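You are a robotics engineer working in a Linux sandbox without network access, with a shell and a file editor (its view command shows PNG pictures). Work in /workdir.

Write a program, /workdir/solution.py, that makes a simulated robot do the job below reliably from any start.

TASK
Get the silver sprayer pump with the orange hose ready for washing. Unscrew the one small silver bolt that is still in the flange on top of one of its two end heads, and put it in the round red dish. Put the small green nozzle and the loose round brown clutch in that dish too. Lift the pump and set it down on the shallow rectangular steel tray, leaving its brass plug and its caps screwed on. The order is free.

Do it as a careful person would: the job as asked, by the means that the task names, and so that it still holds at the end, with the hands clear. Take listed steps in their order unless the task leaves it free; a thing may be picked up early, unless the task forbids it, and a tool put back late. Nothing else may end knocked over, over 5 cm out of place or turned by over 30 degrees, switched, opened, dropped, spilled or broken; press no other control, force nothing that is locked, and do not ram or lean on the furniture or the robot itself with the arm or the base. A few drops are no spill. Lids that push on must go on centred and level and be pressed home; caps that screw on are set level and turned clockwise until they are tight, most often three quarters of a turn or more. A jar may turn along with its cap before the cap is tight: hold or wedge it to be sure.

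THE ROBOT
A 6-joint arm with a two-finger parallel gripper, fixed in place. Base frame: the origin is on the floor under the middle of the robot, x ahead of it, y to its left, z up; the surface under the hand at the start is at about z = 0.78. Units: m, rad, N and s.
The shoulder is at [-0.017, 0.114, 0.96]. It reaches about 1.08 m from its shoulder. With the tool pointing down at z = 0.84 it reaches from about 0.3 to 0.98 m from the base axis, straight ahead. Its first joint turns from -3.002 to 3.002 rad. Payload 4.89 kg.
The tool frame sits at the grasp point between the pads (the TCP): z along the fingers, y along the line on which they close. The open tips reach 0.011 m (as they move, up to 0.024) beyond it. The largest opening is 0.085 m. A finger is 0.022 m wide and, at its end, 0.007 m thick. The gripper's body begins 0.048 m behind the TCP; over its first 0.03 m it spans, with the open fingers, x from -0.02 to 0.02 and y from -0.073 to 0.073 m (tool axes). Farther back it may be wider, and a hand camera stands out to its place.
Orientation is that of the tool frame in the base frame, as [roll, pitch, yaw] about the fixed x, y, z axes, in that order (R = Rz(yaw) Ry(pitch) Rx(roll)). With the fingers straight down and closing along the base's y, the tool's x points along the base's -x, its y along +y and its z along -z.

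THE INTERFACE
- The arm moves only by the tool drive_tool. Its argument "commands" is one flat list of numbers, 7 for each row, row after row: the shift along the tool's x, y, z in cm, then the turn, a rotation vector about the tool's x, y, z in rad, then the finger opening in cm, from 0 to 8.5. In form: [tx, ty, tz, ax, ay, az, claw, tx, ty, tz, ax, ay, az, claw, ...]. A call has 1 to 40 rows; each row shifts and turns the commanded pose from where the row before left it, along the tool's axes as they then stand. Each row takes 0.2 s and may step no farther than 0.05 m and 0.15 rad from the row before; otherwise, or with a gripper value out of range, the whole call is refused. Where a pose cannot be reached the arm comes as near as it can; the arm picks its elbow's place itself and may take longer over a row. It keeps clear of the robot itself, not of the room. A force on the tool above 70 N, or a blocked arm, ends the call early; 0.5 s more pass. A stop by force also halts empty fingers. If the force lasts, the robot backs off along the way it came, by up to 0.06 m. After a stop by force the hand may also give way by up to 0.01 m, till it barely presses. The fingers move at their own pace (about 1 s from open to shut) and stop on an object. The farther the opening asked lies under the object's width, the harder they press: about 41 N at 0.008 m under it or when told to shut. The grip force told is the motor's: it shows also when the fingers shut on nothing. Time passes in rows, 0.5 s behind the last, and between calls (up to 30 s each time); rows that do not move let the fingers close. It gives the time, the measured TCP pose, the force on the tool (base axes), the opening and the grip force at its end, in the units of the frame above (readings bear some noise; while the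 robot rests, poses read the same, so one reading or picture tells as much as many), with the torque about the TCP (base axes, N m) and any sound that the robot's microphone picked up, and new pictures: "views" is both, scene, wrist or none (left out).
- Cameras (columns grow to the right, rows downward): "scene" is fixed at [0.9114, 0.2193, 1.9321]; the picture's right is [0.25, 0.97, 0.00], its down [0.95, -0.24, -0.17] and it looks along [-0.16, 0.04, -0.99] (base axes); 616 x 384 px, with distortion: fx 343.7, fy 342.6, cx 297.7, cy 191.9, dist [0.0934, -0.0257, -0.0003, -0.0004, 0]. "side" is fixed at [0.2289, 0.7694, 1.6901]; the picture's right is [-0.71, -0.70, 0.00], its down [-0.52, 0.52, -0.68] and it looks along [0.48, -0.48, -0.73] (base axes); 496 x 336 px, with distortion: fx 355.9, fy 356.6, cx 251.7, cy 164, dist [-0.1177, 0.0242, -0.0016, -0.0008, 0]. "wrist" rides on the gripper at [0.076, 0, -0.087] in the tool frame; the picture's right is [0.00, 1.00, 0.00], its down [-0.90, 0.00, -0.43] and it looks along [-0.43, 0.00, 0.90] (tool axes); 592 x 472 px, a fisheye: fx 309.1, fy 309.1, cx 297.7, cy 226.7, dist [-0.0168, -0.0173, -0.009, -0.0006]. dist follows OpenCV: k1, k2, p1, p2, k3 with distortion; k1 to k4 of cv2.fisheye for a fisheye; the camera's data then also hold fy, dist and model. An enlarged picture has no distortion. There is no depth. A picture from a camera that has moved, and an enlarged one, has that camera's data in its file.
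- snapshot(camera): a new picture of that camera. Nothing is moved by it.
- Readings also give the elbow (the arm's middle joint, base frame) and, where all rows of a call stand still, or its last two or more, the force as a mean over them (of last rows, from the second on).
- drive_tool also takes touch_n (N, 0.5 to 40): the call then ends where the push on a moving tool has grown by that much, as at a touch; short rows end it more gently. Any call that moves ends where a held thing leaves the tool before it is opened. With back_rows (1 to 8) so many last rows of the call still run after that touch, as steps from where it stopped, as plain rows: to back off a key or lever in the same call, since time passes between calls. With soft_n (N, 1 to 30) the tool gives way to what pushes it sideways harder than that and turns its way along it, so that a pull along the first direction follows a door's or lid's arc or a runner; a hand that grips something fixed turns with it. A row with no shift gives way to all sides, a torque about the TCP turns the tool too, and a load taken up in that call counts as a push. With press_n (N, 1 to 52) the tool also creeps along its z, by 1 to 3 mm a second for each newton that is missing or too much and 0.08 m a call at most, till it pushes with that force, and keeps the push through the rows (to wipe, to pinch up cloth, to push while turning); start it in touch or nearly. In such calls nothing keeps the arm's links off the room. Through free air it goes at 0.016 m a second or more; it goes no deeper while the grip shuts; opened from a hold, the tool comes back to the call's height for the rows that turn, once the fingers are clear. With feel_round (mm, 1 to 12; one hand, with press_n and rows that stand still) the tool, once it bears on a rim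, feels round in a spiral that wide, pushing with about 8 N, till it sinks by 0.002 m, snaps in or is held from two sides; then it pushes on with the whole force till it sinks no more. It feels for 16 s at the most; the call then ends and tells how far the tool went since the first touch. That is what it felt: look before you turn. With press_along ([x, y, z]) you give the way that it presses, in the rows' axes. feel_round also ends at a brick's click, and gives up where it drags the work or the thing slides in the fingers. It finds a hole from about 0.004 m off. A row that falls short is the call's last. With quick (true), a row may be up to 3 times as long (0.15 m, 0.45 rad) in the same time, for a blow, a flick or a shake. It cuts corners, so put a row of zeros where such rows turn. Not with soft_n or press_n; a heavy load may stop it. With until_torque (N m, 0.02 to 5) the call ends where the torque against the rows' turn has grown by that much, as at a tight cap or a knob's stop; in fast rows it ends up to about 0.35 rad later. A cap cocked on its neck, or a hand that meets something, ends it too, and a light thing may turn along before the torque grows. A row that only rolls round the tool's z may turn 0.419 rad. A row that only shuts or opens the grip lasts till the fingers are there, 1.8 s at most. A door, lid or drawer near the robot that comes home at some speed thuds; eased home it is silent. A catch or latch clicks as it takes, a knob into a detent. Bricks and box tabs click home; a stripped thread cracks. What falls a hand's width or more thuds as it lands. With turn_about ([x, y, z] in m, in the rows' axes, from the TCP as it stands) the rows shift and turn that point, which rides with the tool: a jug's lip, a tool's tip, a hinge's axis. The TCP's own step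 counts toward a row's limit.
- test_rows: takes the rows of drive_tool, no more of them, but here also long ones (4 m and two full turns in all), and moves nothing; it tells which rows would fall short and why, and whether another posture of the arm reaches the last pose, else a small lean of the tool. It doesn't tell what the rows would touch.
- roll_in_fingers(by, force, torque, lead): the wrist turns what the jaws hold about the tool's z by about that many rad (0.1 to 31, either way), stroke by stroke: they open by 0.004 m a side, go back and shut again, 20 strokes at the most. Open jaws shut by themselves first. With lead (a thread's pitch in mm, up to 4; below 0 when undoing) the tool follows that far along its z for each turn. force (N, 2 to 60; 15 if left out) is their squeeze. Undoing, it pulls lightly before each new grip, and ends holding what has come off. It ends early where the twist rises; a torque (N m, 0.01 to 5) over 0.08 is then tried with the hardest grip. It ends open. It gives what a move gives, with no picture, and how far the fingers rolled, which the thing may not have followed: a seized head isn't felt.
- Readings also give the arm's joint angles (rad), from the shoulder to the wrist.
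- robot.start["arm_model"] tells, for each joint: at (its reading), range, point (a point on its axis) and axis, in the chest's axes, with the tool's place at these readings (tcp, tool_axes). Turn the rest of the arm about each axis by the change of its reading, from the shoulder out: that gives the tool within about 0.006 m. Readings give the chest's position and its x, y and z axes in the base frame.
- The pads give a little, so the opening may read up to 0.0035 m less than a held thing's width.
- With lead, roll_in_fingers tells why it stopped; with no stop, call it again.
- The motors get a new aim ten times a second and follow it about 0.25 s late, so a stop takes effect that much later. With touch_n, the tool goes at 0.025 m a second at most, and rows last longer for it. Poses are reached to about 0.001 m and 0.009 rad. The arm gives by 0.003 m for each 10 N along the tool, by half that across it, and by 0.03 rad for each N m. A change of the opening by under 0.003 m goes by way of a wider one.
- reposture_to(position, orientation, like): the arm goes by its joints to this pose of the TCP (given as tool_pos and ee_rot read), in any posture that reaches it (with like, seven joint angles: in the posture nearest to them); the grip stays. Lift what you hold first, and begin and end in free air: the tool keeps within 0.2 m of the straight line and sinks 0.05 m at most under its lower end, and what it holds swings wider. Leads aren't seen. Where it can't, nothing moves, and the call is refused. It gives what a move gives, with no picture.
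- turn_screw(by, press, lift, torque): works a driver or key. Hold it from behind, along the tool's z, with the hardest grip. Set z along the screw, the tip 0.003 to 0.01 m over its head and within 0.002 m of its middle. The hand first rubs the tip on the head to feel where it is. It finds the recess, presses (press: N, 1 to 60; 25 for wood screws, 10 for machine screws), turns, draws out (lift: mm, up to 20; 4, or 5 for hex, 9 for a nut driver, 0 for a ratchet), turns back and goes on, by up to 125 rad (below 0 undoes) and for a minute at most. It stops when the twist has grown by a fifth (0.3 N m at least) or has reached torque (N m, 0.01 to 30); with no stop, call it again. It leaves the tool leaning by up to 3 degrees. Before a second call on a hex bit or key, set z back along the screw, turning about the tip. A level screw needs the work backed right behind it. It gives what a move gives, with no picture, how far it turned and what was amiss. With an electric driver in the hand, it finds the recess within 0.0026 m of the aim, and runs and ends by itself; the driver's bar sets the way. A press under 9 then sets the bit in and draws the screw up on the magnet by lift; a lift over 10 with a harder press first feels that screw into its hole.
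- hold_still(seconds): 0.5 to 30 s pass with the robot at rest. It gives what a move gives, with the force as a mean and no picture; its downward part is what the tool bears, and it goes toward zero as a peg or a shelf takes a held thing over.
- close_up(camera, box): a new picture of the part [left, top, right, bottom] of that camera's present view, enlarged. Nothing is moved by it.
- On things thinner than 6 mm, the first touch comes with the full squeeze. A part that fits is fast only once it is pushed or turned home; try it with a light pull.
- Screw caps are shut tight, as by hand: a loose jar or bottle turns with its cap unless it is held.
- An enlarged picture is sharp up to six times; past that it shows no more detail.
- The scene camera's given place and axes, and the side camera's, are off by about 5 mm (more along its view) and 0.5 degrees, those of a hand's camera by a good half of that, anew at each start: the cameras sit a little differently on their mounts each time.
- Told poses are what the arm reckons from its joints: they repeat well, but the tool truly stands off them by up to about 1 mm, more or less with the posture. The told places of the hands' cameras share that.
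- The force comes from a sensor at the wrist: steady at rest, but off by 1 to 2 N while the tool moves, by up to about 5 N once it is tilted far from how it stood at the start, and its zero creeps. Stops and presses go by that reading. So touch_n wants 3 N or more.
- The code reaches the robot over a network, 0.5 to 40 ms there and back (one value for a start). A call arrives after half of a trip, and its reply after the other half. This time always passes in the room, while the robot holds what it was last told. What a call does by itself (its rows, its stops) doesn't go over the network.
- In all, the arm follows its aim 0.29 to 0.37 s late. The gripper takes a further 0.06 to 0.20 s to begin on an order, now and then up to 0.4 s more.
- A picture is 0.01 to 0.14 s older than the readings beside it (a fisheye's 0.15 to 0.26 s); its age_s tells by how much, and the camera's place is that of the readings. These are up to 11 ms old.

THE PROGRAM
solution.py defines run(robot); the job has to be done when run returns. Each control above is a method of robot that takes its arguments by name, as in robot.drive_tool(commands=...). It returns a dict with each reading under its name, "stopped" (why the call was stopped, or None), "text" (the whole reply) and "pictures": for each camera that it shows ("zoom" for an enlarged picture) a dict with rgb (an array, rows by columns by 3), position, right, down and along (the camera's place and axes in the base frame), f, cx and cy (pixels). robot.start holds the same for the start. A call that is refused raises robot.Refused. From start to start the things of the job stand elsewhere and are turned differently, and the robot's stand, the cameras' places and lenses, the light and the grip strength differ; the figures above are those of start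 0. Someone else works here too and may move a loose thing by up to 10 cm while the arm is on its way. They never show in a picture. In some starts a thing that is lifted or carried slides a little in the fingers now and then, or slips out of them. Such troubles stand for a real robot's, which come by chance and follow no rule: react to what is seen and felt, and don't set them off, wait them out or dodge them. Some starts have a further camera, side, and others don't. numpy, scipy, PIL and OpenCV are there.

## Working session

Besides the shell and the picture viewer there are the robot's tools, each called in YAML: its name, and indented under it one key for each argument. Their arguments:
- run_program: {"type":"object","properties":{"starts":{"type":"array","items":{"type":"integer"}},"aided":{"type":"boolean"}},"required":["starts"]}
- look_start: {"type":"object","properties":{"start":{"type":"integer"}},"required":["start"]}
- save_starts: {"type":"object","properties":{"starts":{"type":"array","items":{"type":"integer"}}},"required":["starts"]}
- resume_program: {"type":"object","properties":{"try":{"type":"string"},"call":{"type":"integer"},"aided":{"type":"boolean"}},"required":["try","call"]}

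Start 0 reads:
t: 0.0
tool_pos: [0.4166, 0.402, 1.1184]
ee_rot: [-3.141, 0.0, -3.141]
wrist_force: [0.0, 0.0, 0.0]
moment: [0.0, 0.0, 0.0]
grip_width: 0.0853
finger_force: 0.1
joint angles: [0.593, 0.068, 0.0, 1.562, 1.632, 1.571, 0.593]
elbow: [0.08, 0.0221, 1.3841]
chest position: [-0.0, 0.0002, 0.9601]
chest axes: [[1.0, -0.0002, 0.0], [0.0002, 1.0, 0.0], [0.0, 0.0, 1.0]]
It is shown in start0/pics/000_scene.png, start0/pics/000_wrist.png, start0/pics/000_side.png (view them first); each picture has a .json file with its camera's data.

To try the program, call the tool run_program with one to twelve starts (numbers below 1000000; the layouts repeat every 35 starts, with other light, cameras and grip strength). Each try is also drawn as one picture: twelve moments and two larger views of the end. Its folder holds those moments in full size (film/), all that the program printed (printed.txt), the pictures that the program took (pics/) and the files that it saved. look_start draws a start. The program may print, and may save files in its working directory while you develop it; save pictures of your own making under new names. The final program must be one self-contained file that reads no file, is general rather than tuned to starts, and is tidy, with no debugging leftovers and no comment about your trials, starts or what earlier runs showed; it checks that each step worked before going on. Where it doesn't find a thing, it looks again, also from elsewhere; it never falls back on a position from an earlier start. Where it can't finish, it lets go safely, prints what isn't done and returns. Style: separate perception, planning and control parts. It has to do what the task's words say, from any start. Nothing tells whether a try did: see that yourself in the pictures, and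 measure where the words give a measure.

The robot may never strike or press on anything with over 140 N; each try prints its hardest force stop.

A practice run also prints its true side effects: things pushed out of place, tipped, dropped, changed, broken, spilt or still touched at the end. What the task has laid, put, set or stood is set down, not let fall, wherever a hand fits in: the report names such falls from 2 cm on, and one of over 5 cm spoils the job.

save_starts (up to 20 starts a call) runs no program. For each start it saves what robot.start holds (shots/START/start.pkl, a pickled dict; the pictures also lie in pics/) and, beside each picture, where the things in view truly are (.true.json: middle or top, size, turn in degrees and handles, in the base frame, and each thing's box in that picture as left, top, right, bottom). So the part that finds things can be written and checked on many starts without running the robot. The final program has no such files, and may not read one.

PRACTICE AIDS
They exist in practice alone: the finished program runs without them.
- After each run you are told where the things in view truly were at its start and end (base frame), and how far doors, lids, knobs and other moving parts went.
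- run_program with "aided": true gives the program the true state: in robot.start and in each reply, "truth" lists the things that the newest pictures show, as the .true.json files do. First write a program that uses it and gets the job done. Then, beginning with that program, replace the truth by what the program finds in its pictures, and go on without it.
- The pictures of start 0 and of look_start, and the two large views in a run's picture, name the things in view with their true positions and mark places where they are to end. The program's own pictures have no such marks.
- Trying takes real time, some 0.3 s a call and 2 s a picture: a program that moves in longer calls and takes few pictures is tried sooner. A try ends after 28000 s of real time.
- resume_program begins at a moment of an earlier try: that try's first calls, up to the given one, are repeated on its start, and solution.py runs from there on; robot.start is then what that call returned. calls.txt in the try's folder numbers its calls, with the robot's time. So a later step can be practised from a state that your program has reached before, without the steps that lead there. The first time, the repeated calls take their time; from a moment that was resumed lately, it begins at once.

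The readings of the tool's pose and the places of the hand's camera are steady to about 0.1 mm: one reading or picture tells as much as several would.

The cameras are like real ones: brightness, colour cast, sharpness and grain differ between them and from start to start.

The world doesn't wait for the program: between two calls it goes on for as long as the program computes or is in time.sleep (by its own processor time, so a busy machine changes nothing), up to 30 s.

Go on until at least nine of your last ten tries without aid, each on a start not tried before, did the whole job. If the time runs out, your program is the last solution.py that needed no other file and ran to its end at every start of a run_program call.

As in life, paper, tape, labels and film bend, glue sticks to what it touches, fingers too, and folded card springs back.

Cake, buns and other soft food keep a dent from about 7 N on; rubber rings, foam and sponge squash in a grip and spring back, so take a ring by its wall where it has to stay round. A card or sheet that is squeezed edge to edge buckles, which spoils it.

```bash
cd /workdir; ls -laR . | head -50; for f in start0/pics/*.json; do echo $f; cat $f; echo; done; nproc; free -g; python3 -c "import sys, numpy, scipy, cv2, PIL; print(sys.version, numpy.__version__, scipy.__version__, cv2.__version__, PIL.__version__)"; pip list 2>/dev/null
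```

```text
.:
total 16
drwxr-xr-x  4 agent agent 4096 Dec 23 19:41 .
drwxr-xr-x 22 root  root  4096 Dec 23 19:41 ..
drwxr-xr-x  2 agent agent 4096 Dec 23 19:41 pics
drwxr-xr-x  3 agent agent 4096 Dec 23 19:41 start0

./pics:
total 8
drwxr-xr-x 2 agent agent 4096 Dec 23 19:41 .
drwxr-xr-x 4 agent agent 4096 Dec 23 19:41 ..

./start0:
total 12
drwxr-xr-x 3 agent agent 4096 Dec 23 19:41 .
drwxr-xr-x 4 agent agent 4096 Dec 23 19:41 ..
drwxr-xr-x 2 agent agent 4096 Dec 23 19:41 pics

./start0/pics:
total 1128
drwxr-xr-x 2 agent agent   4096 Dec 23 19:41 .
drwxr-xr-x 3 agent agent   4096 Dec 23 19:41 ..
-rw-r--r-- 1 agent agent    277 Jan  1  1970 000_scene.json
-rw-r--r-- 1 agent agent 433067 Jan  1  1970 000_scene.png
-rw-r--r-- 1 agent agent    277 Jan  1  1970 000_side.json
-rw-r--r-- 1 agent agent 260440 Jan  1  1970 000_side.png
-rw-r--r-- 1 agent agent    275 Jan  1  1970 000_wrist.json
-rw-r--r-- 1 agent agent 435308 Jan  1  1970 000_wrist.png
start0/pics/000_scene.json
{"position": [0.9114, 0.2193, 1.9321], "right": [0.2484, 0.9687, 0.0], "down": [0.9545, -0.2448, -0.1702], "along": [-0.1649, 0.0423, -0.9854], "f": 343.7, "cx": 297.7, "cy": 191.9, "fy": 342.6, "dist": [0.0934, -0.0257, -0.0003, -0.0004, 0], "model": "radial", "age_s": 0.092}
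start0/pics/000_side.json
{"position": [0.2289, 0.7694, 1.6901], "right": [-0.7117, -0.7025, 0.0], "down": [-0.515, 0.5217, -0.6801], "along": [0.4778, -0.484, -0.7331], "f": 355.9, "cx": 251.7, "cy": 164.0, "fy": 356.6, "dist": [-0.1177, 0.0242, -0.0016, -0.0008, 0], "model": "radial", "age_s": 0.075}
start0/pics/000_wrist.json
{"position": [0.3409, 0.4021, 1.2041], "right": [-0.0005, 1.0, -0.0015], "down": [0.9027, 0.0012, 0.4303], "along": [0.4303, -0.0011, -0.9027], "f": 309.1, "cx": 297.7, "cy": 226.7, "fy": 309.1, "dist": [-0.0168, -0.0173, -0.009, -0.0006], "model": "fisheye", "age_s": 0.234}
2
               total        used        free      shared  buff/cache   available
Mem:               3           0           3           0           0           3
Swap:              0           0           0
3.13.15 (main, Aug  5 2026, 12:25:43) [GCC 15.3.0] 2.3.5 1.16.1 4.12.0 12.3.0
```

View /workdir/start0/pics/000_scene.png

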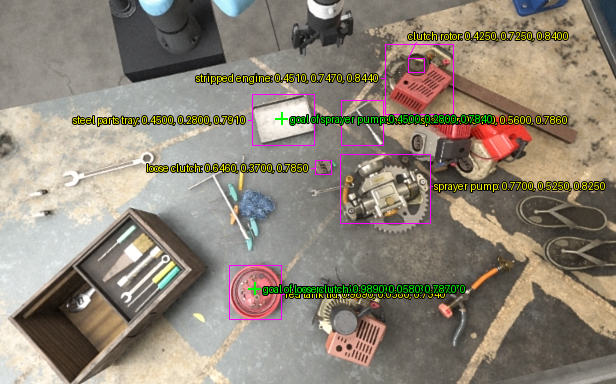

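View /workdir/start0/pics/000_wrist.png

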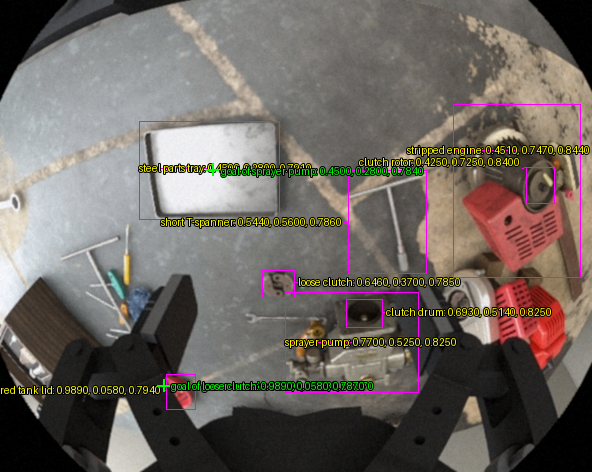

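View /workdir/start0/pics/000_side.png

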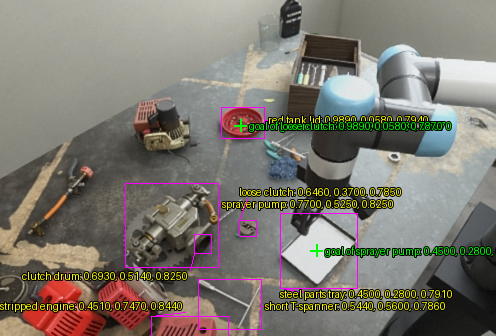

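save_starts:
  starts: [0,1,2,3,4,5,6,7,8,9,10,11,12,13,14,15,16,17,18,19]

```text
shots/0: start.pkl, pics/000_scene.true.json, pics/000_wrist.true.json, pics/000_side.true.json
shots/1: start.pkl, pics/000_scene.true.json, pics/000_wrist.true.json, pics/000_side.true.json
shots/2: start.pkl, pics/000_scene.true.json, pics/000_wrist.true.json, pics/000_side.true.json
shots/3: start.pkl, pics/000_scene.true.json, pics/000_wrist.true.json, pics/000_side.true.json
shots/4: start.pkl, pics/000_scene.true.json, pics/000_wrist.true.json, pics/000_side.true.json
shots/5: start.pkl, pics/000_scene.true.json, pics/000_wrist.true.json, pics/000_side.true.json
shots/6: start.pkl, pics/000_scene.true.json, pics/000_wrist.true.json, pics/000_side.true.json
shots/7: start.pkl, pics/000_scene.true.json, pics/000_wrist.true.json, pics/000_side.true.json
shots/8: start.pkl, pics/000_scene.true.json, pics/000_wrist.true.json, pics/000_side.true.json
shots/9: start.pkl, pics/000_scene.true.json, pics/000_wrist.true.json, pics/000_side.true.json
shots/10: start.pkl, pics/000_scene.true.json, pics/000_wrist.true.json, pics/000_side.true.json
shots/11: start.pkl, pics/000_scene.true.json, pics/000_wrist.true.json, pics/000_side.true.json
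shots/12: start.pkl, pics/000_scene.true.json, pics/000_wrist.true.json, pics/000_side.true.json
shots/13: start.pkl, pics/000_scene.true.json, pics/000_wrist.true.json, pics/000_side.true.json
shots/14: start.pkl, pics/000_scene.true.json, pics/000_wrist.true.json, pics/000_side.true.json
shots/15: start.pkl, pics/000_scene.true.json, pics/000_wrist.true.json, pics/000_side.true.json
shots/16: start.pkl, pics/000_scene.true.json, pics/000_wrist.true.json, pics/000_side.true.json
shots/17: start.pkl, pics/000_scene.true.json, pics/000_wrist.true.json, pics/000_side.true.json
shots/18: start.pkl, pics/000_scene.true.json, pics/000_wrist.true.json, pics/000_side.true.json
shots/19: start.pkl, pics/000_scene.true.json, pics/000_wrist.true.json, pics/000_side.true.json
```

```bash
cd /workdir; ls -R shots/0 pics | head -30; for f in shots/0/pics/*.true.json; do echo $f; cat $f; echo; done; python3 -c "
import pickle
d=pickle.load(open('shots/0/start.pkl','rb'))
for k,v in d.items():
    if k=='pictures':
        for c,p in v.items(): print(c,{a:(b if a!='rgb' else b.shape) for a,b in p.items()})
    else: print(k,repr(v))
"
```

```text
pics:

shots/0:
pics
start.pkl

shots/0/pics:
000_scene.json
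000_scene.png
000_scene.true.json
000_side.json
000_side.png
000_side.true.json
000_wrist.json
000_wrist.png
000_wrist.true.json
shots/0/pics/000_scene.true.json
{"time_s": 0.0, "things": [{"name": "red tank lid", "centre": [0.989, 0.058, 0.794], "size": [0.16, 0.158, 0.028], "yaw": 54.0, "tilt": 0, "foot_top_z": [0.78, 0.808], "box": [229, 265, 281, 319]}, {"name": "sprayer pump", "centre": [0.77, 0.525, 0.825], "size": [0.294, 0.178, 0.09], "yaw": -82.0, "tilt": 0, "foot_top_z": [0.78, 0.87], "handles": [[0.813, 0.473, 0.825], [0.797, 0.588, 0.825]], "box": [340, 154, 430, 223]}, {"name": "steel parts tray", "centre": [0.45, 0.28, 0.791], "size": [0.19, 0.136, 0.022], "yaw": -90.0, "tilt": 0, "foot_top_z": [0.78, 0.802], "box": [252, 94, 314, 145]}, {"name": "loose clutch", "centre": [0.646, 0.37, 0.785], "size": [0.051, 0.048, 0.011], "yaw": -90.0, "tilt": 0, "foot_top_z": [0.78, 0.791], "box": [315, 160, 331, 174]}, {"name": "short T-spanner", "centre": [0.544, 0.56, 0.786], "size": [0.153, 0.124, 0.017], "yaw": 18.0, "tilt": 2, "foot_top_z": [0.775, 0.797], "box": [341, 100, 383, 145]}, {"name": "clutch drum", "centre": [0.693, 0.514, 0.825], "handles": [[0.679, 0.512, 0.825]], "moves": "turns", "axis": [-0.99, -0.14, 0.0], "pivot": [0.688, 0.514, 0.825], "now": 0.0, "shut_open": [0.0, 360.0]}, {"name": "clutch rotor", "centre": [0.425, 0.725, 0.84], "moves": "turns", "axis": [0.0, 0.0, -1.0], "pivot": [0.425, 0.725, 0.79], "now": -0.0, "shut_open": [0.0, 360.0], "box": [408, 58, 424, 72]}, {"name": "stripped engine", "centre": [0.451, 0.747, 0.844], "size": [0.214, 0.219, 0.128], "yaw": -90.0, "tilt": 0, "foot_top_z": [0.78, 0.908], "box": [385, 44, 453, 114]}]}
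shots/0/pics/000_side.true.json
{"time_s": 0.0, "things": [{"name": "red tank lid", "centre": [0.989, 0.058, 0.794], "size": [0.16, 0.158, 0.028], "yaw": 54.0, "tilt": 0, "foot_top_z": [0.78, 0.808], "box": [221, 107, 264, 138]}, {"name": "sprayer pump", "centre": [0.77, 0.525, 0.825], "size": [0.294, 0.178, 0.09], "yaw": -82.0, "tilt": 0, "foot_top_z": [0.78, 0.87], "handles": [[0.813, 0.473, 0.825], [0.797, 0.588, 0.825]], "box": [125, 183, 218, 267]}, {"name": "steel parts tray", "centre": [0.45, 0.28, 0.791], "size": [0.19, 0.136, 0.022], "yaw": -90.0, "tilt": 0, "foot_top_z": [0.78, 0.802], "box": [280, 213, 357, 288]}, {"name": "loose clutch", "centre": [0.646, 0.37, 0.785], "size": [0.051, 0.048, 0.011], "yaw": -90.0, "tilt": 0, "foot_top_z": [0.78, 0.791], "box": [239, 220, 256, 236]}, {"name": "short T-spanner", "centre": [0.544, 0.56, 0.786], "size": [0.153, 0.124, 0.017], "yaw": 18.0, "tilt": 2, "foot_top_z": [0.775, 0.797], "box": [198, 279, 261, 329]}, {"name": "clutch drum", "centre": [0.693, 0.514, 0.825], "handles": [[0.679, 0.512, 0.825]], "moves": "turns", "axis": [-0.99, -0.14, 0.0], "pivot": [0.688, 0.514, 0.825], "now": 0.0, "shut_open": [0.0, 360.0], "box": [194, 234, 211, 253]}, {"name": "clutch rotor", "centre": [0.425, 0.725, 0.84], "moves": "turns", "axis": [0.0, 0.0, -1.0], "pivot": [0.425, 0.725, 0.79], "now": -0.0, "shut_open": [0.0, 360.0]}, {"name": "stripped engine", "centre": [0.451, 0.747, 0.844], "size": [0.214, 0.219, 0.128], "yaw": -90.0, "tilt": 0, "foot_top_z": [0.78, 0.908], "box": [151, 316, 228, 348]}]}
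shots/0/pics/000_wrist.true.json
{"time_s": 0.0, "things": [{"name": "red tank lid", "centre": [0.989, 0.058, 0.794], "size": [0.16, 0.158, 0.028], "yaw": 54.0, "tilt": 0, "foot_top_z": [0.78, 0.808], "box": [166, 374, 195, 409]}, {"name": "sprayer pump", "centre": [0.77, 0.525, 0.825], "size": [0.294, 0.178, 0.09], "yaw": -82.0, "tilt": 0, "foot_top_z": [0.78, 0.87], "handles": [[0.813, 0.473, 0.825], [0.797, 0.588, 0.825]], "box": [285, 292, 418, 392]}, {"name": "steel parts tray", "centre": [0.45, 0.28, 0.791], "size": [0.19, 0.136, 0.022], "yaw": -90.0, "tilt": 0, "foot_top_z": [0.78, 0.802], "box": [139, 121, 279, 219]}, {"name": "loose clutch", "centre": [0.646, 0.37, 0.785], "size": [0.051, 0.048, 0.011], "yaw": -90.0, "tilt": 0, "foot_top_z": [0.78, 0.791], "box": [262, 270, 294, 297]}, {"name": "short T-spanner", "centre": [0.544, 0.56, 0.786], "size": [0.153, 0.124, 0.017], "yaw": 18.0, "tilt": 2, "foot_top_z": [0.775, 0.797], "box": [348, 170, 426, 273]}, {"name": "clutch drum", "centre": [0.693, 0.514, 0.825], "handles": [[0.679, 0.512, 0.825]], "moves": "turns", "axis": [-0.99, -0.14, 0.0], "pivot": [0.688, 0.514, 0.825], "now": 0.0, "shut_open": [0.0, 360.0], "box": [346, 299, 382, 327]}, {"name": "clutch rotor", "centre": [0.425, 0.725, 0.84], "moves": "turns", "axis": [0.0, 0.0, -1.0], "pivot": [0.425, 0.725, 0.79], "now": -0.0, "shut_open": [0.0, 360.0], "box": [526, 167, 554, 203]}, {"name": "stripped engine", "centre": [0.451, 0.747, 0.844], "size": [0.214, 0.219, 0.128], "yaw": -90.0, "tilt": 0, "foot_top_z": [0.78, 0.908], "box": [453, 104, 580, 277]}]}
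stopped None
text 't: 0.0\ntool_pos: [0.4166, 0.402, 1.1184]\nee_rot: [-3.141, 0.0, -3.141]\nwrist_force: [0.0, 0.0, 0.0]\nmoment: [0.0, 0.0, 0.0]\ngrip_width: 0.0853\nfinger_force: 0.1\njoint angles: [0.593, 0.068, 0.0, 1.562, 1.632, 1.571, 0.593]\nelbow: [0.08, 0.0221, 1.3841]\nchest position: [-0.0, 0.0002, 0.9601]\nchest axes: [[1.0, -0.0002, 0.0], [0.0002, 1.0, 0.0], [0.0, 0.0, 1.0]]'
t 0.0
tool_pos [0.4166, 0.402, 1.1184]
ee_rot [-3.141, 0.0, -3.141]
wrist_force [0.0, 0.0, 0.0]
moment [0.0, 0.0, 0.0]
grip_width 0.0853
finger_force 0.1
joint angles [0.593, 0.068, 0.0, 1.562, 1.632, 1.571, 0.593]
elbow [0.08, 0.0221, 1.3841]
chest position [-0.0, 0.0002, 0.9601]
chest axes [[1.0, -0.0002, 0.0], [0.0002, 1.0, 0.0], [0.0, 0.0, 1.0]]
scene {'position': array([0.9114, 0.2193, 1.9321]), 'right': array([0.2484, 0.9687, 0.    ]), 'down': array([ 0.9545, -0.2448, -0.1702]), 'along': array([-0.1649,  0.0423, -0.9854]), 'f': 343.7, 'cx': 297.7, 'cy': 191.9, 'fy': 342.6, 'dist': array([ 0.0934, -0.0257, -0.0003, -0.0004,  0.    ]), 'model': 'radial', 'age_s': 0.092, 'rgb': (384, 616, 3)}
wrist {'position': array([0.3409, 0.4021, 1.2041]), 'right': array([-5.0e-04,  1.0e+00, -1.5e-03]), 'down': array([0.9027, 0.0012, 0.4303]), 'along': array([ 0.4303, -0.0011, -0.9027]), 'f': 309.1, 'cx': 297.7, 'cy': 226.7, 'fy': 309.1, 'dist': array([-0.0168, -0.0173, -0.009 , -0.0006]), 'model': 'fisheye', 'age_s': 0.234, 'rgb': (472, 592, 3)}
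side {'position': array([0.2289, 0.7694, 1.6901]), 'right': array([-0.7117, -0.7025,  0.    ]), 'down': array([-0.515 ,  0.5217, -0.6801]), 'along': array([ 0.4778, -0.484 , -0.7331]), 'f': 355.9, 'cx': 251.7, 'cy': 164.0, 'fy': 356.6, 'dist': array([-0.1177,  0.0242, -0.0016, -0.0008,  0.    ]), 'model': 'radial', 'age_s': 0.075, 'rgb': (336, 496, 3)}
arm_model {'at': [0.59324, 0.06842, 0.0, 1.56277, 1.63118, 1.5708, 0.59341], 'range': [[-2.96706, 2.96706], [-1.65806, 1.95477], [0.0, 0.0], [0.03491, 2.86234], [-1.15192, 4.76475], [-2.96706, 2.96706], [-3.05433, 3.05433]], 'point': [[0.06, 0.0, 0.0], [-0.0171, 0.1144, 0.0], [-0.0171, 0.1144, 0.0], [0.0802, 0.0221, 0.424], [0.4046, 0.2408, 0.4003], [0.3337, 0.3461, 0.4003], [0.4166, 0.402, 0.3003]], 'axis': [[0.0, 0.0, 1.0], [-0.559, 0.8292, 0.0], [0.0, 0.0, 0.0], [-0.559, 0.8292, 0.0], [0.559, -0.8292, 0.0], [-0.8292, -0.559, 0.0001], [-0.0001, 0.0, -1.0]], 'slides': [False, False, False, False, False, False, False], 'tcp': [0.4165, 0.402, 0.1583], 'tool_axes': [[-1.0, 0.0003, 0.0001], [0.0003, 1.0, 0.0], [-0.0001, 0.0, -1.0]]}
```

save_starts:
  starts: [20,21,22,23,24,25,26,27,28,29,30,31,32,33,34,35,36,37,38,39]

```text
shots/20: start.pkl, pics/000_scene.true.json, pics/000_wrist.true.json, pics/000_side.true.json
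shots/21: start.pkl, pics/000_scene.true.json, pics/000_wrist.true.json, pics/000_side.true.json
shots/22: start.pkl, pics/000_scene.true.json, pics/000_wrist.true.json, pics/000_side.true.json
shots/23: start.pkl, pics/000_scene.true.json, pics/000_wrist.true.json, pics/000_side.true.json
shots/24: start.pkl, pics/000_scene.true.json, pics/000_wrist.true.json, pics/000_side.true.json
shots/25: start.pkl, pics/000_scene.true.json, pics/000_wrist.true.json, pics/000_side.true.json
shots/26: start.pkl, pics/000_scene.true.json, pics/000_wrist.true.json, pics/000_side.true.json
shots/27: start.pkl, pics/000_scene.true.json, pics/000_wrist.true.json, pics/000_side.true.json
shots/28: start.pkl, pics/000_scene.true.json, pics/000_wrist.true.json, pics/000_side.true.json
shots/29: start.pkl, pics/000_scene.true.json, pics/000_wrist.true.json, pics/000_side.true.json
shots/30: start.pkl, pics/000_scene.true.json, pics/000_wrist.true.json, pics/000_side.true.json
shots/31: start.pkl, pics/000_scene.true.json, pics/000_wrist.true.json, pics/000_side.true.json
shots/32: start.pkl, pics/000_scene.true.json, pics/000_wrist.true.json, pics/000_side.true.json
shots/33: start.pkl, pics/000_scene.true.json, pics/000_wrist.true.json, pics/000_side.true.json
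shots/34: start.pkl, pics/000_scene.true.json, pics/000_wrist.true.json, pics/000_side.true.json
shots/35: start.pkl, pics/000_scene.true.json, pics/000_wrist.true.json, pics/000_side.true.json
shots/36: start.pkl, pics/000_scene.true.json, pics/000_wrist.true.json, pics/000_side.true.json
shots/37: start.pkl, pics/000_scene.true.json, pics/000_wrist.true.json, pics/000_side.true.json
shots/38: start.pkl, pics/000_scene.true.json, pics/000_wrist.true.json, pics/000_side.true.json
shots/39: start.pkl, pics/000_scene.true.json, pics/000_wrist.true.json, pics/000_side.true.json
```

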